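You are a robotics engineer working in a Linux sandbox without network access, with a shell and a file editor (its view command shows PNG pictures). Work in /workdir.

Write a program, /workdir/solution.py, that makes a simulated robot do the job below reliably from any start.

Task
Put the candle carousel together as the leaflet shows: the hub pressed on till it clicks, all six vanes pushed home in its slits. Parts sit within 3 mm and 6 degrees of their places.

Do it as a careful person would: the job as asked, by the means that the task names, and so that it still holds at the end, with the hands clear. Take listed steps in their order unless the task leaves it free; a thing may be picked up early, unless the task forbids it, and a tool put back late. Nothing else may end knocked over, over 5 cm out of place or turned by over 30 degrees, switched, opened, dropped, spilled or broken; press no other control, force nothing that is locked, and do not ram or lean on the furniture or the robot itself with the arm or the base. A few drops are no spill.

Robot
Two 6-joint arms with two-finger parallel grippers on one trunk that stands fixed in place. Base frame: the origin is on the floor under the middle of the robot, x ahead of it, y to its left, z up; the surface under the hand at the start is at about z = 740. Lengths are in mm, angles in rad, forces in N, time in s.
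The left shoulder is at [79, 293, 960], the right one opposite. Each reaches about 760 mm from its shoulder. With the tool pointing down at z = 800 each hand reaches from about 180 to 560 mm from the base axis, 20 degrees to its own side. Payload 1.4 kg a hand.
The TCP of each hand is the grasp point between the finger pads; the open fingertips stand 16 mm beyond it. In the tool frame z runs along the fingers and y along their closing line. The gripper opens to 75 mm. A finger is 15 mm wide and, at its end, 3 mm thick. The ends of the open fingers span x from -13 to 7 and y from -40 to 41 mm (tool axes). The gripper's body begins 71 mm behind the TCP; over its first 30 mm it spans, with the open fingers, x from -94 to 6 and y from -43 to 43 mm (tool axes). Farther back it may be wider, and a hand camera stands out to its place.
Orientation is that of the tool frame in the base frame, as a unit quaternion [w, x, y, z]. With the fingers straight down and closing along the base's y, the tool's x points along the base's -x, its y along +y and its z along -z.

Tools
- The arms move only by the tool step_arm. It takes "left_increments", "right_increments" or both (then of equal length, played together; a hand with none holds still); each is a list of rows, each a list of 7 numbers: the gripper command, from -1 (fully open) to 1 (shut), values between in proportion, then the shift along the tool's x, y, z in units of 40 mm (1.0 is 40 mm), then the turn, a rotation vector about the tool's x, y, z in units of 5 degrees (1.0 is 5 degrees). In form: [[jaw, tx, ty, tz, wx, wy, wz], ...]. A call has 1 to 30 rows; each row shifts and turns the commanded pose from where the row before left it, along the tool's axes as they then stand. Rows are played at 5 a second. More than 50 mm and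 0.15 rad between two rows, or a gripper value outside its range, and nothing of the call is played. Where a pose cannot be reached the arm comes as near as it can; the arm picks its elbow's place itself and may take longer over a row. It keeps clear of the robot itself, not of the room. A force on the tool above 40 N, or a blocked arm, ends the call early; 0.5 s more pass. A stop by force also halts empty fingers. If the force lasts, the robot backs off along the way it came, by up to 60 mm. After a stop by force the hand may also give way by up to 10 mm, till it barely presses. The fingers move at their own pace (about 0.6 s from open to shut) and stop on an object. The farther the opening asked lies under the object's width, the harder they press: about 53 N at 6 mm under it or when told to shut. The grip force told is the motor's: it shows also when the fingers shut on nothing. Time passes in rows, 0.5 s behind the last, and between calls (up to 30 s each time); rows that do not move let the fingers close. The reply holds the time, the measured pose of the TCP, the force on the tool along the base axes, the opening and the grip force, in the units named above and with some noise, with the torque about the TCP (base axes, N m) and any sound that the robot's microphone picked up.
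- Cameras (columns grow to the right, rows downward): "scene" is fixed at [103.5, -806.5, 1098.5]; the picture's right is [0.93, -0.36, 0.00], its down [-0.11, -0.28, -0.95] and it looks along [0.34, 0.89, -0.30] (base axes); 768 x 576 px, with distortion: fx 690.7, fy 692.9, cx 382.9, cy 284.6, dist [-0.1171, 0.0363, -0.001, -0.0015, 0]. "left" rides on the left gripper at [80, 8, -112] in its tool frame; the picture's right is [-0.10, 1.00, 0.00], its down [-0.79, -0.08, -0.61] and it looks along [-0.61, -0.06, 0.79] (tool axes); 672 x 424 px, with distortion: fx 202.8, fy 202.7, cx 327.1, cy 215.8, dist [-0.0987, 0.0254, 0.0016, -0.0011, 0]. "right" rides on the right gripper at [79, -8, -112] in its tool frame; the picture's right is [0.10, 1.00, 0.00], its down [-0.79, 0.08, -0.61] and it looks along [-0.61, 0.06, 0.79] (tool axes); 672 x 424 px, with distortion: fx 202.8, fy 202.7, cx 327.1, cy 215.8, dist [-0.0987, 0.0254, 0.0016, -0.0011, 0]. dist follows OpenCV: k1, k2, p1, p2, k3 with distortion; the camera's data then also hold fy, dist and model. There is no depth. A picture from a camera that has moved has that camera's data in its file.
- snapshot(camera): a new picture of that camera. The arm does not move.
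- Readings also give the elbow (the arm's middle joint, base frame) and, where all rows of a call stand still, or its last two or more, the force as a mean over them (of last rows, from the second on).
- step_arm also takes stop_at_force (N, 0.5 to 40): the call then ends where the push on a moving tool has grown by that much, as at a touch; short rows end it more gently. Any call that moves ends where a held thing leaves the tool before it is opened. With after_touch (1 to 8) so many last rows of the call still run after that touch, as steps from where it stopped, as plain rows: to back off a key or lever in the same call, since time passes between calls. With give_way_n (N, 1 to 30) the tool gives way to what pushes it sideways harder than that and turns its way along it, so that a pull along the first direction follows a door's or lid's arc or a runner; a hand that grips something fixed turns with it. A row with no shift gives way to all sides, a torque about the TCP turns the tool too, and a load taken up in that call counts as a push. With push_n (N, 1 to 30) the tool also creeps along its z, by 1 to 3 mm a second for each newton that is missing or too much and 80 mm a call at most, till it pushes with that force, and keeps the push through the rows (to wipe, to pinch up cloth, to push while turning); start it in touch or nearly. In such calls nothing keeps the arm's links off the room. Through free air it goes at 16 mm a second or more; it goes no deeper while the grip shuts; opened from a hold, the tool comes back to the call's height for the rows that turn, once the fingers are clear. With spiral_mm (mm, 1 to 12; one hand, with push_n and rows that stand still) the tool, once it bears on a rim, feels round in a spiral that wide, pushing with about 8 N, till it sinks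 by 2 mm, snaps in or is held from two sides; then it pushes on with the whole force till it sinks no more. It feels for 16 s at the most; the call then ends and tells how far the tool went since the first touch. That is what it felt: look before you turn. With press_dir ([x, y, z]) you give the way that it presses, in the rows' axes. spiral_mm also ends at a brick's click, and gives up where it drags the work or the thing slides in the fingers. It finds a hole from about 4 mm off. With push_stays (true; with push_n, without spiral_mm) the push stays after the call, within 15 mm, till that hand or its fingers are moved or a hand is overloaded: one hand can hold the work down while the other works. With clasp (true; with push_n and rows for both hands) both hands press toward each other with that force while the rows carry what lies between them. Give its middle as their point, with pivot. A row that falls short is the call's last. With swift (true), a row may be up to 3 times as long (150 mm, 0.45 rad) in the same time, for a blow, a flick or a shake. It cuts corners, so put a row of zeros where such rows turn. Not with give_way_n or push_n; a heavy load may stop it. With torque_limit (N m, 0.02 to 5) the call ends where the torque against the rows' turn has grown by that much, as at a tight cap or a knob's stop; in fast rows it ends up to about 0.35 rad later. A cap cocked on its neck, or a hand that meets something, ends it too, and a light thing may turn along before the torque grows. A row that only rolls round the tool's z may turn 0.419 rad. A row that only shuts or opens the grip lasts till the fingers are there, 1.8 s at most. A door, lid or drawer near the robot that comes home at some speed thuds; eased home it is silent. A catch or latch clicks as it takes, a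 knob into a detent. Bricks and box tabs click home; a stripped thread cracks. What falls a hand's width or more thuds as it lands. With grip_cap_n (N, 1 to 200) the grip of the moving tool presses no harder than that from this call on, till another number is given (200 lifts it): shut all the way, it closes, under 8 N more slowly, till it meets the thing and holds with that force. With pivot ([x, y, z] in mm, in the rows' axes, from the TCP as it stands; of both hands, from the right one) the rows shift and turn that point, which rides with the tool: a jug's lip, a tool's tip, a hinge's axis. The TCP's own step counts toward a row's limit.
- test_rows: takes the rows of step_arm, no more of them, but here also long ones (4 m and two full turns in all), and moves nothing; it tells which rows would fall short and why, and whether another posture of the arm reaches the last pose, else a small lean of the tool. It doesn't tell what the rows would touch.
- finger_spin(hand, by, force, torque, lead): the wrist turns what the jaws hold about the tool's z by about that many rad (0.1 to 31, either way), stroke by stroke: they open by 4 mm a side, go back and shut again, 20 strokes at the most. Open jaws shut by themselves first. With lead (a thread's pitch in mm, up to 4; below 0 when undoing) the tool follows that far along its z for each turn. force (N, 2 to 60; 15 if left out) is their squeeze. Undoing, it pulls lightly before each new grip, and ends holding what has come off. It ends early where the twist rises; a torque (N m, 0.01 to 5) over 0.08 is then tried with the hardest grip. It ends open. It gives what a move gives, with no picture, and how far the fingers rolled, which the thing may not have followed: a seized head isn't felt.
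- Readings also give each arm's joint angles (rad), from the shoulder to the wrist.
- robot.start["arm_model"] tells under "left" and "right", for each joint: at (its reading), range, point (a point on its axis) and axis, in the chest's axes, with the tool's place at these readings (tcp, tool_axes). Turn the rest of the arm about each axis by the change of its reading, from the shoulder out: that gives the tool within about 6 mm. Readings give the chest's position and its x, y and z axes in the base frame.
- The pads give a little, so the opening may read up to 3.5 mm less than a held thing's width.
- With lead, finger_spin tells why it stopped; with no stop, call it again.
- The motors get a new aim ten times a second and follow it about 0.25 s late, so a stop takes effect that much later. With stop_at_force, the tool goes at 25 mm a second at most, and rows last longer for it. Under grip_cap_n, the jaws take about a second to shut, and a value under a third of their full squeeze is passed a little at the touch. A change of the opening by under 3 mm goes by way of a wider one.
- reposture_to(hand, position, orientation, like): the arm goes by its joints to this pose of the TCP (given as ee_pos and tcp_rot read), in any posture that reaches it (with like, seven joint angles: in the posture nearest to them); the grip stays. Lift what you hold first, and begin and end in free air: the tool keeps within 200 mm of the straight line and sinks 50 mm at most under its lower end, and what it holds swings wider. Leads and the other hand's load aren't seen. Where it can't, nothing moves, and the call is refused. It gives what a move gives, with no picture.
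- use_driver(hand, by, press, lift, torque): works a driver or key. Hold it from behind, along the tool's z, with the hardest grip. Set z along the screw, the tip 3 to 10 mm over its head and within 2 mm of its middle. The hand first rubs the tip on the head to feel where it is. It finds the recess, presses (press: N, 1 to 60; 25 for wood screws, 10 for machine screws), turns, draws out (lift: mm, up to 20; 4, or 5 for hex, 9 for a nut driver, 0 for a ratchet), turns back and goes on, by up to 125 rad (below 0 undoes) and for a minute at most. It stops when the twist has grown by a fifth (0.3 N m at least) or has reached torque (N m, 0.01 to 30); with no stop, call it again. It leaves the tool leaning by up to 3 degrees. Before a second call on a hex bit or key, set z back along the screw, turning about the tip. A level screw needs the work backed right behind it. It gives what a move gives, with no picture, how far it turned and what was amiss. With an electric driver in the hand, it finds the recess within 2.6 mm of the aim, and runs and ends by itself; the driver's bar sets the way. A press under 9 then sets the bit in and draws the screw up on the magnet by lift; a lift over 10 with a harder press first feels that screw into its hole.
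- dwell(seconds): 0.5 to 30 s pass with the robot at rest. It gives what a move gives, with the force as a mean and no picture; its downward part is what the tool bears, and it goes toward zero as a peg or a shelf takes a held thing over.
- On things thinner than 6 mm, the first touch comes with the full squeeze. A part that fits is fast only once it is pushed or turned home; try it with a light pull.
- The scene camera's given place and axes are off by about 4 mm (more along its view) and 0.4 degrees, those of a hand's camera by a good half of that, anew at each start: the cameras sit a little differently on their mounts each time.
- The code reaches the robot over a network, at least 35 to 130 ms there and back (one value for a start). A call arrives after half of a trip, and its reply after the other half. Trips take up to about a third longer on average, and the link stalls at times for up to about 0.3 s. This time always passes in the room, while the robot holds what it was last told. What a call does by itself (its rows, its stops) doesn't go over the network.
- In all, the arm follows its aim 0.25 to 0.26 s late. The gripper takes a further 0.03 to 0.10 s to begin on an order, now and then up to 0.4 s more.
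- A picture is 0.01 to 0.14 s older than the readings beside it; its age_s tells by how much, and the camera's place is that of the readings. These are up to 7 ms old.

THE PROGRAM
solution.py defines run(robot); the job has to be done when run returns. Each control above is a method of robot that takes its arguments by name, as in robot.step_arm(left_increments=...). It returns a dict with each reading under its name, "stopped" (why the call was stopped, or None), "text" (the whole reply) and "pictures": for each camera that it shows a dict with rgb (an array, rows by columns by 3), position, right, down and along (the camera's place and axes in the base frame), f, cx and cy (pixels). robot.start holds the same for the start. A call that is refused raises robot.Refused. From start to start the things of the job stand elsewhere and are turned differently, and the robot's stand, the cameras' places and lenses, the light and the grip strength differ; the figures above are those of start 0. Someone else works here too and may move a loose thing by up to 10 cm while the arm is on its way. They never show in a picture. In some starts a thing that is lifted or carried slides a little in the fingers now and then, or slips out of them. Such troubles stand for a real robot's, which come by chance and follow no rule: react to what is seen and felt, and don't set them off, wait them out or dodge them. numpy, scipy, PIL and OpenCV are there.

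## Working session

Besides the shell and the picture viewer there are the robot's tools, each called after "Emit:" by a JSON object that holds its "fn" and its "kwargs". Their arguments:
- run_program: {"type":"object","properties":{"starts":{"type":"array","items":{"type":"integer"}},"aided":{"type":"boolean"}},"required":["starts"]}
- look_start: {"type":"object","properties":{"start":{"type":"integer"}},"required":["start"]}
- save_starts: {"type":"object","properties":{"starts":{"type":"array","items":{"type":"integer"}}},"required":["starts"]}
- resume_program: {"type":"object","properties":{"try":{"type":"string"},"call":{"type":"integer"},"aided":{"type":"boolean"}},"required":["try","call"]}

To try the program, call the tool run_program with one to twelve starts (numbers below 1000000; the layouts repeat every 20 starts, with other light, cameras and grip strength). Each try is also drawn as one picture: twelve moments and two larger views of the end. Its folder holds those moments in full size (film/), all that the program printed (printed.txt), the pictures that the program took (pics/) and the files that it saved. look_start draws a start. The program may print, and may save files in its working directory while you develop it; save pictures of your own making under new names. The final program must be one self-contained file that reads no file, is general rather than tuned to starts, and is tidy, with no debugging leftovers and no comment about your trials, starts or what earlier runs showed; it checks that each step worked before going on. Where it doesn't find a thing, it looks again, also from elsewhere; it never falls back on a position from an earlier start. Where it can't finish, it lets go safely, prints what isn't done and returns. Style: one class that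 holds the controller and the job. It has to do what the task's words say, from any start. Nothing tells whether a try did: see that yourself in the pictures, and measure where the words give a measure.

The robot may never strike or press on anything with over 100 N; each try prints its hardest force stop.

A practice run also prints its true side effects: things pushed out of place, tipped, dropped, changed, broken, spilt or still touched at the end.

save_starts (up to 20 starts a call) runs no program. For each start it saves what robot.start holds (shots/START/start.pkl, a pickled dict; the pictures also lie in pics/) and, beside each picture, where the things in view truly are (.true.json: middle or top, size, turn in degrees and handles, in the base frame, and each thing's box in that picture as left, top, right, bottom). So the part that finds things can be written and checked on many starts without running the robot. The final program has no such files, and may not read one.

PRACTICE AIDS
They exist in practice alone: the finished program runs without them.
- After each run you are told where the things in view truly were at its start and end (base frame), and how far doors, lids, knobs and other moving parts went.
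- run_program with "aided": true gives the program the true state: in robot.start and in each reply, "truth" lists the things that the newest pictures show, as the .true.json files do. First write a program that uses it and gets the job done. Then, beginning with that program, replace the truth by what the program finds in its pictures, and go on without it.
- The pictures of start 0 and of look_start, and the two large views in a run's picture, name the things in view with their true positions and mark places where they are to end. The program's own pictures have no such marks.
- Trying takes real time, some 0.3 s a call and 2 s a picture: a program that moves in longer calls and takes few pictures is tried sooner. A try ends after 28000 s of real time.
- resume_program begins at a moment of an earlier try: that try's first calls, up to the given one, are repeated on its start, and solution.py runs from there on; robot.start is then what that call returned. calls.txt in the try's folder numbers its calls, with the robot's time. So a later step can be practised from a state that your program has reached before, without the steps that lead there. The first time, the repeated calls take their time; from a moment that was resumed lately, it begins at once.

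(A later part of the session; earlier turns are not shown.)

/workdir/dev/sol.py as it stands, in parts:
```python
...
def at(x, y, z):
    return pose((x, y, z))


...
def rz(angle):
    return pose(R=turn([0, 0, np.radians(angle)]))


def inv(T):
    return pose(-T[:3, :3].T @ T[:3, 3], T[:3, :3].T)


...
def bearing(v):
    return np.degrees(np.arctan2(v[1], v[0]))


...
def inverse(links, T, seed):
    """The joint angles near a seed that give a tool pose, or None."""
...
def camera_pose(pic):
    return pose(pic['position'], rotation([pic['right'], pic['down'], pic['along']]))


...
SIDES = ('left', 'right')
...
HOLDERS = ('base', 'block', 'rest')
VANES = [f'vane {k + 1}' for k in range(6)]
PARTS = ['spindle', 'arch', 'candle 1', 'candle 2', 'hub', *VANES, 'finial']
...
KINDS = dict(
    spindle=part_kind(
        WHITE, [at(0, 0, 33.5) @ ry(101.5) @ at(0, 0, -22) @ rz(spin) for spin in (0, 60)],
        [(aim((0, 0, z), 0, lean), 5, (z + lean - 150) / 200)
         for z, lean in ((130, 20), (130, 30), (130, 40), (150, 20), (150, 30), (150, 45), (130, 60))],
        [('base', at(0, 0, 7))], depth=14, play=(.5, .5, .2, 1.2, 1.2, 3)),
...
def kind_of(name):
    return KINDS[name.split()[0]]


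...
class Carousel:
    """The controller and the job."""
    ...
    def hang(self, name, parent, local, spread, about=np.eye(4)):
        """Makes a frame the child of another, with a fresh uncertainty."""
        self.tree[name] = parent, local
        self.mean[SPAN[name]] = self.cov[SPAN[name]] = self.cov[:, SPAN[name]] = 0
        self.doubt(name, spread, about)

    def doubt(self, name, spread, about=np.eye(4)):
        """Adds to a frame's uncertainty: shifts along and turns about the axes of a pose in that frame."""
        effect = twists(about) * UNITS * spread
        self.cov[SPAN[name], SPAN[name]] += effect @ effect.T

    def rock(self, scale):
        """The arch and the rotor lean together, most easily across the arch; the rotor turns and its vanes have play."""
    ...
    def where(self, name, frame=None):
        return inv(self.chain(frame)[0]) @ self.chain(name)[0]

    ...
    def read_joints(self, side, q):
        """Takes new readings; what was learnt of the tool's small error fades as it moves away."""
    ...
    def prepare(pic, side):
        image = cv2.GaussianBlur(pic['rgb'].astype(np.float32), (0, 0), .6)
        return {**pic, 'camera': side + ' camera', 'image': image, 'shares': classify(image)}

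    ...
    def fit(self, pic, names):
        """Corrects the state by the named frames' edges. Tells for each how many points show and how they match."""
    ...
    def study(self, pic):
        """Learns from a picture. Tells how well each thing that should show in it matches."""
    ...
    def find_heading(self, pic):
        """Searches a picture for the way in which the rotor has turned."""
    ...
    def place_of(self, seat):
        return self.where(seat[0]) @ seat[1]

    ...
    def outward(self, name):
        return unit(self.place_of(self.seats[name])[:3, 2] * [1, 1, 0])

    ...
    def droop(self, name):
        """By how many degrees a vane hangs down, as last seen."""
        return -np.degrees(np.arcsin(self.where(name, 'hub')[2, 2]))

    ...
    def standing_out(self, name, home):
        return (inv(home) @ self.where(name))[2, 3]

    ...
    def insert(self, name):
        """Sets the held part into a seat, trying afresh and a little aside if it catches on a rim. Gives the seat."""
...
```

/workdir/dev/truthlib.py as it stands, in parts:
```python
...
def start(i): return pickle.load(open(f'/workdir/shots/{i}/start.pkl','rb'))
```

```bash
cd /workdir && cat > /tmp/off.py <<'E'
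import sys,glob,json,pickle,re; sys.path.insert(0,'/workdir/dev')
from sol import *
np.set_printoptions(precision=1,suppress=True,linewidth=200)
n,first=int(sys.argv[1]),int(sys.argv[2]); H=eval(sys.argv[3]); hubyaw=float(sys.argv[4]); fin=int(sys.argv[5])
class R: start=pickle.load(open(f'/workdir/shots/{n}/start.pkl','rb'))
c=Carousel(R)
for s in SIDES: c.fit(c.prepare(c.now['pictures'][s],s),[s])
for k,(x,y,a) in zip(HOLDERS,H): c.hang(k,None,at(x,y,740)@rz(a),(8,8,0,0,0,2))
fs=sorted(glob.glob(f'/workdir/runs/025_start{n}/pics/*.png'),key=lambda f:int(f.split('/')[-1].split('_')[0]))
def load(f):
    side=f.split('_')[-1][:-4]; p=json.load(open(f[:-3]+'json')); p['rgb']=cv2.imread(f)[...,::-1].copy()
    a=c.arms[side]; T=camera_pose(p)@inv(c.tree[side+' camera'][1]); q=inverse(a.links,T,a.links.rest); c.read_joints(side,q)
    c.now[side+'_opening']=0 if p['rgb'][235:260,310:345].mean()<50 and p['rgb'][235:260,310:345].std()<15 else 75
    return c.prepare(p,side),side
built=False; ims=[]
for f in fs:
    k=int(f.split('/')[-1].split('_')[0])
    if k==0 or 9<k<first: continue
    pic,side=load(f)
    if k<10: print(k,{a:round(float(b),2) for a,b in c.study(pic).items()}); continue
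    if not built:
        built=True
        for nm in PARTS[:-1]:
            kind=kind_of(nm); seat=kind.seats[int(nm[-1])-1 if ' ' in nm else 0]
            if nm=='hub': seat=(seat[0],seat[1]@rz(hubyaw))
            c.seats[nm]=seat; c.hang(nm,seat[0],seat[1]@kind.droop,(.3,.3,1.5,1.5,1.5,2) if nm in VANES else (.2,.2,.2,.3,.3,1))
        c.find_heading(pic)
    if k>=fin and 'finial' not in c.seats: c.seats['finial']=KINDS['finial'].seats[0]; c.hang('finial',*c.seats['finial'],(.3,.3,1,1,1,1))
    c.rock(1)
    for v in VANES: c.doubt(v,(0,0,1,0,0,0))
    sc=c.study(pic)
    if np.mean([sc.get(v,.8) for v in VANES])<.6: c.find_heading(pic); sc=c.study(pic); print('heading')
    print(k,side[0],c.now[side+'_opening'],'hub',c.where('hub','base')[:3,3],f"{bearing(c.outward('vane 1')):.0f} q{sc.get('hub',0):.2f}/{min(sc.values(),default=0):.2f}",'droop',np.array([c.droop(v) for v in VANES]),'out',np.array([c.standing_out(v,c.place_of(c.seats[v])) for v in VANES]),flush=True)
E
timeout 400 python3 /tmp/off.py 198 586 '[(471,61,-97),(486,275,-92),(422,-226,-83)]' 0 764
```

```text
2 {np.str_('vane 1'): 0.89, np.str_('candle 1'): 0.82, np.str_('base'): 0.9, np.str_('arch'): 0.89, np.str_('spindle'): 0.88, np.str_('candle 2'): 0.92, np.str_('block'): 0.92, np.str_('rest'): 0.78, np.str_('hub'): 0.88}
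5 {np.str_('vane 1'): 0.92, np.str_('base'): 0.88, np.str_('arch'): 0.77, np.str_('vane 4'): 0.93, np.str_('spindle'): 0.81, np.str_('vane 5'): 0.92, np.str_('block'): 0.9, np.str_('vane 3'): 0.92, np.str_('vane 2'): 0.92, np.str_('rest'): 0.89, np.str_('vane 6'): 0.91, np.str_('hub'): 0.72}
9 {np.str_('base'): 0.87, np.str_('arch'): 0.69, np.str_('spindle'): 0.85, np.str_('block'): 0.93, np.str_('rest'): 0.78, np.str_('hub'): 0.81}
586 l 0 hub [ -1.1  -0.8 171.1] -153 q0.88/0.77 droop [5.4 2.5 5.1 5.8 5.5 5.2] out [ 0.3 -0.1  0.2 -0.3 -1.3  1.1]
593 r 75 hub [ -0.5   0.1 171. ] -153 q0.86/0.81 droop [5.3 2.  6.1 5.2 5.2 4.6] out [ 1.5  0.8  1.5  0.7 -1.1  1.3]
596 l 0 hub [ -0.2  -0.9 171. ] -153 q0.87/0.78 droop [5.2 2.  4.9 5.8 5.7 5.3] out [ 1.6  0.8  1.3  0.5 -1.1  0.6]
598 r 0 hub [ -0.2   0.1 170.9] -153 q0.87/0.78 droop [6.3 2.1 6.3 5.4 5.  4.9] out [ 1.7  0.8  1.7  1.2 -1.   0.6]
605 l 0 hub [ -0.7  -0.7 170.9] -153 q0.85/0.77 droop [5.1 2.1 6.3 5.4 5.5 5.3] out [ 1.8  0.8  1.7  0.3 -0.2  0.8]
606 r 75 hub [ -0.6  -0.3 171. ] -153 q0.83/0.78 droop [5.1 3.5 6.7 5.3 4.8 4.9] out [ 1.5  0.9  1.9  1.  -0.   0.9]
608 r 0 hub [ -0.2  -1.1 170.7] -152 q0.87/0.80 droop [5.2 3.4 5.7 5.3 4.4 4.8] out [1.6 0.6 0.5 1.  0.1 0.9]
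612 l 75 hub [ -0.2   0.1 170.7] -152 q0.87/0.68 droop [5.5 3.4 5.4 5.5 4.7 5.9] out [1.4 0.6 1.1 0.9 0.8 1.3]
615 r 0 hub [ -0.4  -1.2 170.8] -152 q0.85/0.73 droop [5.5 3.6 5.9 5.5 4.8 4.8] out [1.7 0.3 0.7 0.9 0.8 1.4]
617 l 75 hub [  0.1  -0.2 170.7] -152 q0.89/0.66 droop [5.5 3.4 5.4 4.6 6.  5.8] out [ 1.5  0.7  1.1  1.1 -0.9  1.5]
624 r 0 hub [ -0.   -0.7 170.6] -152 q0.85/0.82 droop [5.8 4.3 5.6 4.6 4.7 5.7] out [ 1.7  0.3  0.9  1.1 -1.2  1.5]
625 l 75 hub [ -0.4   0.2 170.7] -152 q0.88/0.67 droop [5.9 4.2 5.3 4.5 5.2 5.9] out [ 1.7  0.6  0.9  1.1 -1.2  0.8]
627 l 0 hub [  0.7  -1.  171.1] -152 q0.86/0.70 droop [6.  4.  4.7 5.3 5.7 5.4] out [ 1.5  0.5  0.7  1.3 -0.1  0.2]
632 r 0 hub [ -0.6  -0.9 171.2] -152 q0.80/0.77 droop [6.  4.7 5.3 5.3 5.4 5.1] out [1.5 0.8 0.7 1.3 0.3 0.4]
634 l 0 hub [  0.9  -1.2 171.1] -152 q0.84/0.69 droop [5.9 3.8 4.7 5.2 5.7 5.5] out [ 1.4  0.9  0.6  1.5  0.4 -0.2]
637 r 0 hub [ -0.5  -1.3 171.1] -152 q0.82/0.80 droop [5.8 4.6 5.1 5.2 5.4 5.4] out [1.4 0.6 0.5 1.5 0.6 0.7]
644 l 0 hub [  0.8  -1.1 171.2] -152 q0.87/0.75 droop [6.  4.9 5.  5.4 5.4 5.7] out [1.5 0.9 0.3 1.5 0.6 0.3]
645 r 0 hub [ -0.1  -1.  171.3] -152 q0.82/0.76 droop [5.9 5.7 5.4 5.4 5.2 5.5] out [1.7 0.6 0.6 1.5 0.6 0.5]
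647 l 0 hub [  0.8  -1.2 171.2] -152 q0.86/0.72 droop [6.  5.2 5.6 5.4 5.3 5.7] out [1.5 0.7 0.2 1.8 0.4 0.1]
649 r 0 hub [ -0.3  -1.2 171.3] -152 q0.79/0.75 droop [5.9 5.8 5.4 5.4 5.7 5.6] out [ 1.7  0.6 -0.1  1.7  0.3  0.7]
651 l 0 hub [  1.2  -1.1 171.2] -152 q0.86/0.70 droop [5.9 4.8 5.5 5.4 5.4 5.9] out [ 1.7  0.8 -0.1  1.9  0.1  0.1]
654 r 0 hub [ -0.2  -1.2 171.2] -152 q0.83/0.71 droop [6.1 5.7 5.4 5.4 5.  5.7] out [ 1.3  0.6 -0.2  1.9  0.4  0.8]
665 l 0 hub [  0.6  -0.2 170.9] -155 q0.53/0.19 droop [6.2 6.3 5.9 4.7 5.1 3.5] out [1.3 0.9 0.3 1.7 0.  1.2]
heading
666 r 0 hub [  0.6  -0.4 171.2] -115 q0.77/0.77 droop [6.7 5.5 6.2 6.8 6.  5.8] out [ 0.4  0.4 -2.2  2.7  0.   1.2]
670 r 75 hub [  0.7  -0.1 171. ] -116 q0.71/0.71 droop [7.1 5.8 6.2 6.8 5.8 5.7] out [-0.   0.8 -2.1  2.6  0.   1.4]
673 l 75 hub [  0.5   0.4 171. ] -115 q0.79/0.79 droop [6.4 5.3 7.2 5.5 5.2 5.4] out [ 1.   1.1 -1.5  2.1  0.2  1.2]
675 r 75 hub [  0.5  -0.2 170.9] -115 q0.82/0.69 droop [6.4 5.7 6.2 5.5 5.1 5.7] out [ 1.1  1.5 -1.2  2.1  0.6  1.5]
678 l 75 hub [  0.6   0.5 171. ] -115 q0.79/0.79 droop [6.3 5.2 6.2 5.7 5.6 5.8] out [ 1.2  1.7 -1.2  2.   0.6  1. ]
684 r 75 hub [  0.5   0.3 171. ] -114 q0.76/0.75 droop [6.3 6.  3.  5.7 5.4 1.4] out [ 0.8  1.7 -1.2  1.9  0.2  1.7]
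685 l 75 hub [  0.5   0.2 171.1] -113 q0.82/0.61 droop [ 6.2  5.6  3.1  5.5  5.6 -0.2] out [ 1.1  1.9 -0.5  2.3  0.8  2.2]
687 r 75 hub [  0.8  -0.2 170.9] -113 q0.81/0.76 droop [6.2 5.7 2.8 6.3 6.  1.4] out [1.4 0.6 1.1 2.7 1.  2. ]
690 l 75 hub [  1.3   0.1 170.9] -113 q0.86/0.79 droop [6.  7.2 2.2 5.9 5.5 1. ] out [1.4 0.6 0.5 2.7 0.9 0.4]
692 r 75 hub [  0.5  -0.7 170.8] -113 q0.81/0.78 droop [6.2 5.9 3.  6.1 5.2 1.3] out [ 1.4  0.8  1.5  2.9  1.1 -0. ]
695 l 75 hub [  1.1  -0.2 170.8] -114 q0.87/0.76 droop [5.8 5.9 1.9 5.8 5.8 1. ] out [ 1.5  0.8  1.3  2.7  0.3 -0. ]
700 r 75 hub [  0.   -0.2 170.7] -111 q0.85/0.74 droop [6.9 0.9 3.2 5.9 5.8 1. ] out [ 1.7  0.4  1.3  2.7  0.2 -0. ]
701 l 75 hub [  0.4  -0.  170.8] -111 q0.84/0.75 droop [6.  1.8 2.8 5.7 2.5 2.1] out [1.7 0.5 0.8 2.9 0.4 0.4]
703 l 75 hub [  1.2   0.3 170.9] -111 q0.89/0.79 droop [ 5.3 -0.5  3.1  5.9  2.8  1.7] out [ 1.7  0.1  0.4  1.5 -0.6  0.6]
706 r 75 hub [ -0.7   0.7 171.1] -111 q0.74/0.74 droop [5.6 0.8 3.3 5.8 1.7 1.1] out [ 1.5  0.3  0.2  1.4 -0.5  0.6]
711 l 75 hub [ -0.2   0.2 170.8] -111 q0.89/0.83 droop [5.7 0.5 3.3 5.5 2.3 1.6] out [ 1.3  0.2  0.3  0.4 -0.9  0.8]
714 r 75 hub [ -0.5   0.6 171.1] -111 q0.78/0.78 droop [6.1 1.2 3.5 5.1 1.9 2.1] out [ 1.4  0.3  0.4  0.4 -1.   0.9]
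718 l 75 hub [  0.6  -0.6 171.1] -108 q0.89/0.80 droop [2.8 1.2 3.4 2.  3.  2.3] out [ 1.9  0.1 -0.  -0.9 -0.9  1. ]
719 r 75 hub [  0.5  -0.2 171.1] -108 q0.75/0.75 droop [1.  2.5 3.7 1.6 2.3 2.1] out [ 1.1 -0.1 -0.  -0.9 -1.   0.7]
723 l 75 hub [  0.3  -1.  171.2] -107 q0.00/0.64 droop [1.  2.5 3.7 1.6 2.3 2.1] out [ 0.8 -0.1 -0.  -0.9 -1.  -0.2]
725 l 75 hub [  0.1  -0.9 171.4] -108 q0.84/0.68 droop [1.5 2.5 3.7 1.6 2.3 1.9] out [ 0.8 -0.  -0.  -0.9 -0.7 -0.2]
734 l 75 hub [ -0.4  -1.1 171.4] -108 q0.78/0.18 droop [1.5 2.5 3.7 1.6 2.1 2.1] out [ 1.  -0.  -0.  -0.9 -1.1 -0.3]
736 l 75 hub [  0.1  -0.8 171.2] -108 q0.89/0.34 droop [2.2 2.5 3.5 1.6 2.7 3.1] out [ 0.8 -0.1  0.1  0.2  0.2  0.3]
738 r 75 hub [  0.7   0.1 171.2] -108 q0.75/0.75 droop [2.1 2.7 3.7 1.5 2.9 2.3] out [0.2 0.7 0.4 0.2 0.4 0.9]
745 l 75 hub [  0.1  -0.5 170.9] -108 q0.81/0.35 droop [2.1 2.8 3.6 1.7 3.1 3. ] out [1.4 0.8 0.5 0.6 0.4 0.6]
746 r 75 hub [  0.5  -0.2 171. ] -108 q0.74/0.74 droop [2.1 3.  3.7 1.4 2.7 2.3] out [0.8 1.  0.6 0.6 0.7 1. ]
760 l 75 hub [ -0.2  -0.9 170.7] -108 q0.75/0.42 droop [3.7 3.  4.1 1.4 3.3 3.8] out [ 2.   1.1  0.3 -0.1  0.8  0.7]
761 r 75 hub [ -0.6  -0.8 170.9] -109 q0.80/0.77 droop [3.8 4.6 4.3 2.3 3.4 3.8] out [ 1.3  0.9  0.4 -0.   0.9  0.7]
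764 l 75 hub [ -0.7  -1.  170.7] -108 q0.87/0.78 droop [4.8 4.5 4.9 2.7 4.4 4.6] out [ 1.4  0.7  0.2 -0.2  0.7  0.7]
765 r 75 hub [ -0.7  -1.1 170.9] -108 q0.76/0.76 droop [4.7 4.6 5.1 3.4 4.4 4.7] out [ 1.1  1.   0.4 -0.1  0.9  0.5]
773 l 75 hub [ -0.7  -1.3 170.8] -108 q0.84/0.79 droop [4.9 4.6 4.9 3.8 4.4 4.7] out [1.3 1.1 0.5 0.5 0.6 0.5]
779 r 75 hub [  0.1  -1.  170.7] -108 q0.87/0.86 droop [5.2 5.  5.4 4.2 5.4 4.5] out [0.3 1.  0.6 0.6 0.4 0.6]
782 r 0 hub [ -1.   -1.3 170.5] -108 q0.77/0.77 droop [5.1 5.1 5.  4.1 4.9 4.6] out [0.1 0.6 0.8 0.6 0.2 0.5]
785 l 75 hub [ -0.4  -0.5 170.7] -108 q0.86/0.73 droop [4.4 4.2 4.6 5.  5.6 4.8] out [0.9 0.9 0.9 0.9 0.3 0.6]
787 r 0 hub [ -0.7  -1.3 170.7] -108 q0.82/0.80 droop [4.8 4.7 4.9 5.  4.3 4.6] out [0.3 0.8 1.1 1.  0.6 1. ]
789 l 75 hub [ -0.5  -0.4 170.8] -108 q0.89/0.74 droop [4.3 4.2 4.5 4.5 5.6 4.4] out [0.8 0.8 1.3 0.9 0.7 0.9]
797 r 0 hub [ -0.2  -0.6 170.7] -115 q0.81/0.81 droop [4.4 5.5 5.8 4.5 4.8 5.1] out [0.7 0.6 1.3 0.9 0.8 1. ]
798 l 75 hub [ -0.8   0.3 170.8] -116 q0.86/0.77 droop [4.7 5.  5.6 4.6 5.6 5.3] out [1.  1.1 1.3 1.2 1.  0.9]
802 r 75 hub [ -0.6  -0.8 170.8] -115 q0.81/0.77 droop [4.7 5.9 5.7 4.6 5.  4.9] out [-0.   1.3  1.4  1.2  1.   1.5]
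805 l 75 hub [ -0.6  -0.3 170.9] -116 q0.80/0.80 droop [4.5 5.3 5.5 4.2 5.  4.7] out [0.3 1.3 1.2 1.5 0.2 1.1]
807 r 75 hub [ -0.3  -0.9 170.8] -115 q0.82/0.68 droop [4.3 5.9 5.7 4.2 5.4 6. ] out [0.7 1.6 1.1 1.5 0.3 0.9]
809 l 75 hub [ -0.6  -0.1 171. ] -115 q0.84/0.78 droop [4.5 5.5 5.7 3.9 5.2 5.1] out [0.5 1.7 0.9 2.  0.4 0.5]
813 r 75 hub [  1.3  -0.7 171. ] -114 q0.79/0.78 droop [5.1 6.2 3.5 3.9 6.  3. ] out [1.5 1.8 0.  2.  0.5 1.4]
814 l 75 hub [  0.6  -0.3 171. ] -114 q0.85/0.80 droop [6.7 6.1 2.9 4.4 6.5 1.9] out [0.9 2.  0.  2.4 1.2 1.4]
819 r 75 hub [  0.7  -0.4 170.9] -114 q0.84/0.74 droop [5.8 6.1 3.4 4.4 6.  2.8] out [0.2 1.4 0.6 2.5 1.3 1.1]
821 l 75 hub [  0.5   0.1 170.9] -114 q0.80/0.80 droop [6.6 5.5 2.6 5.  6.2 1.8] out [0.6 1.7 0.6 2.1 1.7 0.9]
823 r 75 hub [  0.9  -0.7 171.1] -114 q0.87/0.69 droop [6.1 5.9 2.7 5.  5.8 1.8] out [0.2 1.7 0.6 2.1 1.6 0.8]
826 l 75 hub [  0.6  -0.3 171.1] -114 q0.84/0.76 droop [6.1 5.7 2.5 5.2 6.2 1.9] out [0.7 1.8 0.5 2.3 1.7 0.7]
832 r 75 hub [  1.   -0.7 171.3] -108 q0.80/0.72 droop [6.4 6.5 3.4 5.2 6.  2.3] out [-0.4  1.9  1.   2.2  1.7  1.2]
833 l 75 hub [  0.5  -0.3 171.2] -109 q0.81/0.81 droop [6.3 6.5 3.2 5.9 6.4 1.3] out [0.5 2.1 1.2 2.7 2.  0.2]
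835 r 75 hub [  1.   -0.8 171. ] -108 q0.81/0.76 droop [7.2 6.7 3.7 6.  6.6 1.4] out [0.7 1.1 1.5 2.1 1.9 0.2]
838 l 75 hub [  1.1  -0.4 170.9] -109 q0.83/0.82 droop [6.4 6.9 2.9 6.  6.1 1.7] out [0.8 1.1 0.9 2.1 0.8 0.5]
841 r 75 hub [  0.9  -0.9 170.8] -108 q0.81/0.78 droop [7.1 6.5 3.6 6.  5.8 1.8] out [1.  1.3 1.1 2.2 0.9 0.5]
843 l 75 hub [  1.1  -0.5 170.8] -109 q0.85/0.79 droop [6.3 6.5 3.7 6.  6.3 2. ] out [1.1 1.3 0.2 2.7 0.7 0.3]
850 r 75 hub [  1.   -0.8 170.7] -105 q0.79/0.78 droop [7.1 3.1 3.5 6.4 6.5 1.6] out [ 1.1  0.6  0.5  2.6  0.6 -0.1]
851 l 75 hub [  1.1  -0.3 170.8] -106 q0.88/0.80 droop [6.6 3.8 3.6 6.4 4.  2.9] out [1.2 0.6 0.2 3.  0.7 0.5]
853 l 75 hub [  1.9  -0.2 170.8] -105 q0.89/0.74 droop [6.5 2.8 3.8 6.1 4.4 2.5] out [1.2 0.5 0.1 2.1 0.3 0.5]
858 r 75 hub [  0.1  -0.2 170.9] -105 q0.78/0.75 droop [6.4 3.  4.2 6.  3.6 2.5] out [ 1.1 -0.1  0.   2.   0.2  0.3]
860 l 75 hub [  1.2  -0.5 170.9] -105 q0.85/0.81 droop [6.3 1.8 3.9 6.1 4.  2.5] out [ 1.1 -0.1  0.3  1.1  0.3 -0. ]
863 r 75 hub [  0.1  -0.3 171. ] -106 q0.81/0.71 droop [6.9 3.  4.1 6.1 3.4 3.3] out [0.5 0.3 0.2 1.  0.3 0.2]
867 l 75 hub [  1.4  -0.3 171. ] -104 q0.88/0.83 droop [6.8 2.5 4.4 2.6 4.6 3.8] out [ 0.4  0.3  0.1 -0.1  0.4  0.6]
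868 r 75 hub [  0.8   0.2 171.1] -103 q0.78/0.72 droop [3.2 4.1 4.6 2.5 3.8 3.7] out [ 0.1  0.1  0.  -0.1  0.3  0.5]
878 l 75 hub [  0.2  -0.2 171. ] -104 q0.84/0.80 droop [3.4 4.  4.6 2.7 4.1 3.6] out [0.8 0.4 0.2 0.4 0.4 0.7]
884 r 75 hub [  1.2  -0.4 170.7] -103 q0.86/0.82 droop [3.7 4.5 5.2 2.7 4.9 2.8] out [0.2 0.7 1.  0.5 0.2 0.6]
890 r 0 hub [  0.   -0.8 170.5] -104 q0.78/0.75 droop [4.  4.5 4.6 2.6 4.1 3.7] out [0.3 0.6 0.9 0.5 0.3 0.8]
893 l 75 hub [  0.2   0.5 170.8] -104 q0.84/0.72 droop [3.6 3.8 4.1 2.2 4.1 3.9] out [0.9 0.9 0.9 0.6 0.9 0.8]
896 r 0 hub [  0.   -0.8 170.6] -104 q0.79/0.75 droop [4.1 4.4 4.5 2.2 3.7 3.7] out [0.2 0.9 1.  0.6 0.8 0.7]
898 l 75 hub [  0.3   0.2 170.9] -104 q0.88/0.72 droop [3.6 3.8 4.5 2.7 4.7 4. ] out [0.7 1.  1.  0.6 0.7 0.6]
907 r 0 hub [  0.1  -0.6 170.7] -113 q0.75/0.75 droop [4.  5.7 5.4 2.7 4.9 4.1] out [0.4 0.1 1.  0.6 0.6 0.7]
908 l 75 hub [ -0.7   0.4 170.8] -114 q0.86/0.77 droop [4.1 4.8 5.4 2.7 5.3 4.7] out [0.9 0.8 0.8 0.7 1.2 0.6]
912 r 75 hub [ -0.1  -0.9 170.8] -113 q0.80/0.75 droop [4.2 5.8 5.3 2.7 5.5 4. ] out [-0.2  1.2  1.   0.7  1.   1. ]
915 l 75 hub [ -0.6  -0.3 170.9] -114 q0.78/0.78 droop [4.  5.4 5.1 3.4 5.8 3.7] out [0.5 1.3 1.2 0.9 1.5 1.1]
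918 r 75 hub [ -0.   -0.9 170.9] -113 q0.84/0.73 droop [2.9 5.7 5.4 3.4 5.9 4.5] out [1.4 1.6 1.2 0.9 1.4 1.3]
921 l 75 hub [ -0.5  -0.3 170.9] -113 q0.82/0.75 droop [3.8 5.4 5.3 2.8 5.8 4. ] out [0.6 1.6 1.3 1.1 2.3 0.3]
heading
925 r 75 hub [ -2.6  -2.9 171.9] -124 q0.29/0.12 droop [3.7 3.  5.4 2.7 4.9 8.3] out [0.6 3.  0.7 1.  2.5 0.6]
927 l 75 hub [ -0.8  -0.2 171.8] -123 q0.82/0.78 droop [6.7 6.1 4.2 4.5 5.4 7.9] out [ 1.3  2.8  1.5  1.5  2.1 -0.6]
934 l 75 hub [ -0.8   0.9 171.4] -122 q0.89/0.70 droop [6.9 6.5 5.  5.7 6.5 7.1] out [2.  2.6 0.9 1.2 0.5 1.7]
936 l 75 hub [ -1.1   0.9 171. ] -122 q0.87/0.72 droop [6.9 6.4 4.9 6.2 6.6 7.1] out [2.4 2.7 0.8 0.9 0.5 1.8]
950 l 75 hub [ -0.1  -7.4 170.7] -126 q0.88/0.77 droop [7.1 7.5 4.4 6.9 6.7 7.3] out [3.3 2.5 0.5 1.6 1.3 2.6]
951 r 75 hub [ -0.7  -6.8 170.7] -126 q0.79/0.73 droop [6.3 6.5 6.  7.6 5.9 5.6] out [2.7 1.6 1.5 1.5 1.4 2. ]
958 r 0 hub [ -0.   -7.7 170.4] -126 q0.78/0.78 droop [6.9 7.  6.  5.1 5.7 5.8] out [1.8 1.6 1.5 1.6 1.4 1.3]
965 l 75 hub [  0.6  -7.2 170.6] -126 q0.91/0.71 droop [7.2 6.4 6.6 5.4 7.7 6.1] out [2.3 2.4 1.3 2.  1.7 1.2]
969 r 0 hub [  0.1  -7.4 170.6] -126 q0.81/0.81 droop [7.2 6.8 6.5 5.1 7.7 5.9] out [1.4 2.2 1.3 2.  1.7 1.6]
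980 l 75 hub [  0.6  -7.1 170.7] -126 q0.89/0.76 droop [7.2 6.6 6.1 5.2 8.2 5.9] out [2.2 3.1 1.4 2.  1.6 1.4]
989 r 0 hub [  0.1  -0.8 170.7] -113 q0.81/0.71 droop [8.3 5.7 6.1 5.1 8.2 6.4] out [1.7 1.4 1.4 2.  1.7 1.7]
990 l 75 hub [  0.3  -0.2 170.8] -113 q0.85/0.78 droop [7.6 5.4 7.3 5.2 8.4 6.7] out [2.3 1.5 1.5 2.  1.2 1.4]
993 r 75 hub [  0.9  -1.  170.9] -113 q0.84/0.74 droop [8.4 5.9 7.8 5.3 6.6 6.3] out [1.1 1.1 2.2 2.  1.5 1.6]
997 l 75 hub [  0.4  -0.4 171. ] -113 q0.82/0.82 droop [7.5 5.4 8.9 6.3 6.4 6.2] out [1.8 1.2 2.7 1.9 1.6 1.5]
1013 r 75 hub [  1.1  -1.1 171. ] -113 q0.79/0.79 droop [9.3 6.  7.9 6.3 6.4 6.9] out [2.  1.7 3.  1.9 2.  1.5]
1016 l 75 hub [  0.4  -0.3 171.1] -113 q0.84/0.84 droop [7.6 5.4 7.9 7.3 6.3 6.7] out [1.9 1.9 3.  1.8 2.2 0.9]
1023 r 75 hub [  1.3  -6.9 170.8] -114 q0.82/0.80 droop [8.4 6.7 3.6 7.4 6.8 6. ] out [0.8 2.1 0.5 1.9 2.6 1.6]
1024 l 75 hub [  1.   -6.8 171. ] -114 q0.85/0.83 droop [7.6 6.2 3.3 7.3 6.8 4.5] out [1.7 2.3 0.4 1.9 2.3 1.3]
1032 l 0 hub [  0.2  -7.  170.9] -114 q0.83/0.74 droop [7.6 5.2 3.  6.6 6.4 4.5] out [1.7 1.7 0.3 1.5 2.3 1.3]
1035 r 75 hub [  0.2  -6.4 170.7] -114 q0.87/0.40 droop [7.6 6.3 2.9 6.7 6.5 4.8] out [1.9 1.1 0.7 1.6 2.3 1.4]
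1038 l 0 hub [  0.7  -7.1 170.7] -114 q0.86/0.76 droop [6.6 5.4 3.1 6.9 6.5 4.8] out [2.  0.9 0.5 1.4 2.9 1.4]
1040 r 75 hub [  0.7  -6.2 170.6] -114 q0.87/0.49 droop [7.2 5.8 2.9 6.8 5.9 4.6] out [2.2 0.9 0.9 1.5 3.1 1.8]
1051 l 0 hub [ -0.4   0.6 170.8] -114 q0.86/0.78 droop [7.1 5.9 5.5 6.9 6.3 6.1] out [2.2 1.2 0.5 1.4 2.6 1.5]
1052 r 75 hub [ -0.3   1.1 170.9] -114 q0.87/0.44 droop [7.3 6.6 5.4 6.6 6.6 6.8] out [2.5 1.3 0.8 1.5 2.5 0.7]
1059 l 75 hub [  0.1   0.2 170.8] -114 q0.86/0.86 droop [6.5 6.6 5.9 6.9 6.2 7. ] out [3.2 1.3 0.6 1.7 1.5 1.3]
1066 r 75 hub [  0.9   0.8 170.6] -114 q0.89/0.85 droop [7.  6.9 6.3 7.4 7.4 5.9] out [2.1 1.1 0.9 1.7 1.5 1.7]
1069 l 0 hub [  1.    0.7 170.9] -114 q0.85/0.81 droop [7.2 6.1 5.4 7.7 7.3 6.6] out [2.  1.  1.2 2.1 1.6 2.3]
1072 r 0 hub [ -0.2   1.  171. ] -114 q0.87/0.76 droop [8.3 6.8 5.4 6.6 6.5 6.8] out [2.2 1.7 1.4 2.3 1.4 2.1]
1076 l 75 hub [  0.8   0.6 171.1] -114 q0.86/0.81 droop [7.3 6.4 5.6 7.2 7.2 6.7] out [2.4 1.6 1.  2.1 1.6 2.3]
1078 r 75 hub [ -0.4   0.6 171. ] -114 q0.90/0.44 droop [8.8 6.4 5.4 6.8 6.3 6.8] out [1.8 1.6 1.1 2.1 1.4 2.1]
1085 l 0 hub [  0.3  -0.4 171.1] -115 q0.86/0.81 droop [6.3 6.7 5.7 6.7 6.9 7.5] out [2.1 1.7 1.  2.2 1.9 2.1]
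1086 r 0 hub [ -0.3  -0.2 171.1] -115 q0.90/0.78 droop [7.3 6.9 5.7 6.3 6.7 7.8] out [2.1 2.2 1.2 2.3 1.7 2.1]
1089 r 0 hub [ -0.1  -0.9 170.8] -115 q0.82/0.80 droop [6.4 6.7 6.4 6.2 6.9 7.4] out [2.3 1.3 1.1 2.3 1.9 2.4]
1091 l 75 hub [  0.   -0.1 170.9] -115 q0.88/0.80 droop [6.8 6.2 6.3 6.9 7.8 7.3] out [2.5 1.6 1.1 2.9 1.7 2.2]
1095 r 0 hub [ -0.1  -0.9 170.8] -115 q0.79/0.79 droop [6.7 6.6 6.3 6.9 6.7 7.5] out [2.  1.2 1.2 2.9 1.9 2.6]
1097 l 75 hub [  0.  -0. 171.] -115 q0.91/0.78 droop [6.7 6.2 6.3 5.3 6.7 7.1] out [2.5 1.5 1.1 2.9 1.7 2.5]
1104 r 0 hub [  0.2   0.3 170.8] -115 q0.79/0.79 droop [7.6 6.  6.1 5.3 6.1 7.3] out [2.2 0.7 1.5 2.9 1.8 2.3]
1105 l 75 hub [ -0.3   0.7 170.9] -115 q0.88/0.77 droop [7.7 5.6 6.4 6.6 5.8 7.5] out [2.5 1.1 1.3 2.5 1.8 2.3]
1115 l 75 hub [ -0.6   0.1 170.9] -115 q0.86/0.81 droop [8.  5.9 6.7 7.3 6.8 7.4] out [3.2 0.9 1.1 2.3 1.3 2.1]
1125 r 75 hub [  0.2   0.5 170.6] -115 q0.88/0.85 droop [8.2 6.4 6.7 7.3 6.8 6.7] out [1.9 0.8 1.1 2.4 1.7 2. ]
1131 l 0 hub [  0.4   0.4 171. ] -115 q0.86/0.84 droop [7.2 5.8 5.8 7.5 6.5 7.4] out [2.  0.7 1.2 2.  1.4 2.4]
1134 r 0 hub [ -0.8   0.7 171. ] -115 q0.89/0.76 droop [8.6 6.3 5.9 6.5 5.6 8.1] out [2.2 1.4 1.4 2.1 1.  2.1]
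1138 l 0 hub [  0.1   0.2 171.1] -115 q0.85/0.80 droop [7.4 6.1 5.9 6.6 6.3 7.5] out [2.5 1.3 1.3 1.7 1.5 2.2]
1140 r 0 hub [ -0.9   0.2 171.1] -115 q0.90/0.75 droop [8.3 6.  6.  6.3 5.6 7.3] out [2.5 1.6 1.3 1.7 1.1 2.3]
1147 l 0 hub [ -0.5  -0.5 171.2] -117 q0.86/0.82 droop [6.6 5.9 6.2 6.3 6.8 7.6] out [2.7 1.4 0.9 1.6 1.5 2.1]
1148 r 0 hub [ -0.9  -0.1 171.1] -116 q0.89/0.77 droop [7.4 6.5 6.1 5.6 6.7 7.8] out [1.8 1.4 1.3 1.9 1.6 2.1]
1153 l 0 hub [ -1.4  -0.4 171. ] -117 q0.85/0.78 droop [6.9 6.2 6.2 5.7 6.6 7.4] out [1.9 1.3 0.8 1.  1.8 2.1]
1156 r 75 hub [ -0.8   0.3 170.7] -116 q0.90/0.43 droop [6.8 6.5 6.1 5.8 6.4 7.5] out [1.9 1.  1.1 1.  2.  2.1]
1160 l 0 hub [ -0.9  -0.5 171. ] -116 q0.71/0.71 droop [6.7 5.8 6.3 6.  6.5 7. ] out [1.9 0.9 0.9 1.1 2.1 2.2]
1163 r 75 hub [ -0.5   0.4 170.9] -116 q0.90/0.53 droop [6.4 6.4 6.2 6.  6.2 7. ] out [2.1 0.9 1.2 1.1 2.  2.3]
1170 l 0 hub [ -1.2   0.5 170.7] -118 q0.86/0.81 droop [6.4 6.1 6.3 6.5 6.2 7. ] out [2.1 0.9 0.7 0.7 2.1 2.3]
1171 r 75 hub [ -0.3   0.7 170.7] -118 q0.89/0.41 droop [7.1 6.5 6.1 6.4 6.6 8.1] out [2.5 1.2 1.1 0.8 2.1 1.9]
1178 l 75 hub [  0.    0.3 170.8] -118 q0.88/0.84 droop [6.5 6.3 6.5 6.3 7.3 6.7] out [3.1 1.2 0.8 1.7 1.8 2.2]
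1186 r 75 hub [  0.6   0.8 170.5] -117 q0.89/0.84 droop [6.7 6.8 6.4 6.9 7.1 6.3] out [2.1 1.1 0.6 1.8 2.  2. ]
1189 l 0 hub [  0.9   0.5 170.8] -118 q0.85/0.81 droop [7.2 6.3 5.9 7.1 7.1 6.4] out [1.9 1.  0.8 2.4 1.6 2.3]
1192 r 0 hub [ -0.4   0.8 170.8] -118 q0.85/0.76 droop [8.4 6.5 5.7 6.4 6.5 6.8] out [2.2 1.3 1.  2.4 1.6 2. ]
1196 l 0 hub [  0.6   0.5 171. ] -118 q0.86/0.83 droop [7.3 6.2 5.7 7.1 6.9 6.5] out [2.5 1.3 1.  3.  1.8 2.2]
1201 r 0 hub [ -0.4   0.2 171. ] -117 q0.88/0.78 droop [8.3 6.2 5.9 6.7 6.5 6.7] out [2.3 1.6 1.3 2.9 1.6 1.8]
1208 l 75 hub [  0.6  -0.5 171. ] -119 q0.86/0.82 droop [6.5 6.4 6.  7.2 6.8 7.5] out [2.6 1.6 1.3 3.5 1.7 2.1]
1209 r 0 hub [  0.1  -0.2 171. ] -119 q0.89/0.77 droop [7.4 6.4 5.9 6.9 6.7 8.1] out [1.7 1.2 1.1 3.5 1.7 2. ]
1211 r 0 hub [  0.2  -0.8 170.8] -119 q0.81/0.78 droop [7.  6.7 6.6 6.9 6.8 7.4] out [1.6 0.7 1.4 3.5 1.8 2.5]
1213 l 0 hub [  0.5  -0.2 170.9] -119 q0.89/0.81 droop [6.7 6.  6.7 6.9 7.9 7.1] out [2.2 1.3 1.3 3.6 1.7 2.3]
1215 r 0 hub [  0.6  -0.7 170.9] -119 q0.74/0.74 droop [6.3 6.3 6.4 6.9 6.8 7.4] out [2.  0.9 1.3 3.6 2.  2.4]
1217 l 75 hub [  0.6  -0.1 170.9] -119 q0.90/0.76 droop [6.7 6.1 6.3 6.9 7.5 7.1] out [2.3 1.3 1.2 4.  1.9 2.5]
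1224 r 0 hub [  1.1  -0.4 170.8] -119 q0.74/0.74 droop [6.8 5.4 6.3 6.8 5.9 7.3] out [2.4 0.6 1.1 4.  2.1 2.4]
1225 l 75 hub [  0.2   0.1 170.9] -119 q0.87/0.81 droop [7.7 5.2 6.2 7.2 6.6 7.3] out [2.5 1.3 1.1 4.  1.5 2.5]
1232 l 75 hub [  0.1  -0.6 170.9] -119 q0.91/0.81 droop [8.  5.7 6.7 8.4 6.3 7.3] out [3.  1.2 0.9 3.2 1.2 2.1]
1243 r 75 hub [  0.8  -0.4 170.6] -119 q0.87/0.84 droop [7.8 6.  6.5 7.2 6.5 7.2] out [1.9 0.8 0.5 2.9 1.4 2. ]
1249 l 0 hub [  0.1  -0.4 170.9] -119 q0.85/0.75 droop [7.3 5.  6.2 7.1 5.4 7.2] out [1.9 0.6 0.6 1.5 2.1 2.1]
1252 r 0 hub [  0.3   0.3 170.8] -119 q0.82/0.82 droop [7.7 5.4 5.9 6.  5.9 7.5] out [2.2 1.2 0.6 1.5 1.9 2. ]
1256 l 0 hub [ -0.4  -0.2 171. ] -119 q0.87/0.80 droop [7.3 4.9 6.1 6.1 5.5 7.2] out [2.2 1.1 0.7 0.2 2.1 2. ]
1259 r 0 hub [  0.6   0.6 170.7] -119 q0.85/0.84 droop [8.1 5.6 5.8 5.8 6.1 7.1] out [2.1 1.1 0.7 0.2 2.2 2.1]
1266 l 0 hub [ -0.6  -0.3 170.8] -121 q0.85/0.81 droop [7.5 5.6 5.4 6.1 6.2 7.1] out [ 2.2  1.   0.8 -0.1  1.7  2.1]
1267 r 0 hub [ -0.2   0.3 170.9] -121 q0.83/0.76 droop [8.2 6.2 5.1 5.7 6.7 7.1] out [ 2.   1.6  0.6 -0.1  1.6  2. ]
1274 l 75 hub [  0.   -0.8 170.8] -121 q0.91/0.83 droop [7.5 6.5 5.6 5.7 6.7 6.7] out [3.  1.5 0.4 0.1 1.1 1.7]
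1284 r 75 hub [  0.9  -0.5 170.5] -121 q0.86/0.83 droop [7.6 6.8 5.7 6.3 7.3 6.8] out [2.  0.9 0.3 0.2 1.3 1.7]
1287 r 0 hub [  0.   -0.8 170.5] -121 q0.72/0.72 droop [7.6 6.5 5.8 6.3 6.9 6.4] out [2.  0.5 0.8 0.3 1.3 2.2]
1290 l 75 hub [  0.4  -0.1 170.8] -121 q0.88/0.81 droop [7.6 5.7 5.7 6.1 7.5 6.5] out [2.3 1.3 0.7 1.1 1.5 2. ]
1292 r 0 hub [  0.2  -0.8 170.8] -121 q0.74/0.74 droop [7.5 6.1 5.5 6.1 6.4 6.3] out [1.9 1.  1.1 1.1 1.6 2.1]
1295 l 75 hub [  0.3  -0.2 170.9] -121 q0.90/0.77 droop [7.7 6.  5.1 8.  6.2 6.3] out [2.4 1.4 1.2 0.7 1.3 2.1]
1302 r 0 hub [  0.1  -0.4 170.7] -120 q0.78/0.78 droop [7.5 5.6 6.3 7.9 5.5 7.1] out [2.1 0.5 1.3 0.7 1.4 1.7]
1303 l 0 hub [ -0.6  -0.1 170.9] -120 q0.87/0.82 droop [7.7 5.3 6.1 7.1 6.2 7.3] out [2.4 1.2 1.3 2.  1.4 2.1]
1310 l 75 hub [ -0.8  -0.7 170.9] -120 q0.88/0.81 droop [8.1 6.  5.4 7.5 6.3 7.5] out [3.  1.2 1.5 1.5 1.  1.9]
1320 r 75 hub [  0.1  -0.4 170.5] -120 q0.86/0.83 droop [7.6 6.5 6.6 6.9 6.3 7.4] out [2.1 0.9 1.1 1.4 1.3 2. ]
1323 l 0 hub [ -0.7  -0.6 170.6] -120 q0.84/0.76 droop [7.3 5.2 6.2 6.9 5.6 7.1] out [2.1 0.7 1.  0.4 2.  2. ]
1326 r 0 hub [ -0.4   0.3 170.7] -120 q0.85/0.82 droop [7.9 5.9 5.9 6.2 5.8 7.3] out [2.4 0.9 1.2 0.5 1.7 2. ]
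1329 l 0 hub [ -1.1  -0.4 170.9] -120 q0.83/0.79 droop [7.3 5.1 6.3 6.1 5.4 7.2] out [ 2.5  0.7  0.8 -0.3  1.9  2.1]
1331 r 0 hub [ -0.1   0.5 170.7] -120 q0.85/0.83 droop [8.1 5.5 6.1 6.1 6.1 7.6] out [ 2.2  1.3  0.9 -0.3  1.9  2.2]
1338 l 0 hub [ -0.8   0.5 170.6] -122 q0.85/0.81 droop [7.5 5.6 5.3 6.  6.2 6.5] out [ 2.3  1.2  0.4 -0.6  1.8  2.5]
1339 r 0 hub [  0.1   0.8 170.7] -122 q0.82/0.75 droop [7.8 6.  4.9 5.6 6.6 6.4] out [ 2.5  1.8  0.2 -0.6  1.9  1.8]
1349 l 75 hub [  0.3  -0.1 170.7] -122 q0.88/0.83 droop [7.  6.4 5.  5.3 6.2 6.6] out [ 3.3  1.7  0.2 -0.1  1.1  1.6]
1360 r 75 hub [  1.2  -0.  170.3] -122 q0.85/0.83 droop [6.7 6.9 5.7 6.6 7.1 6.1] out [2.4 1.  0.1 0.2 1.1 1.5]
```

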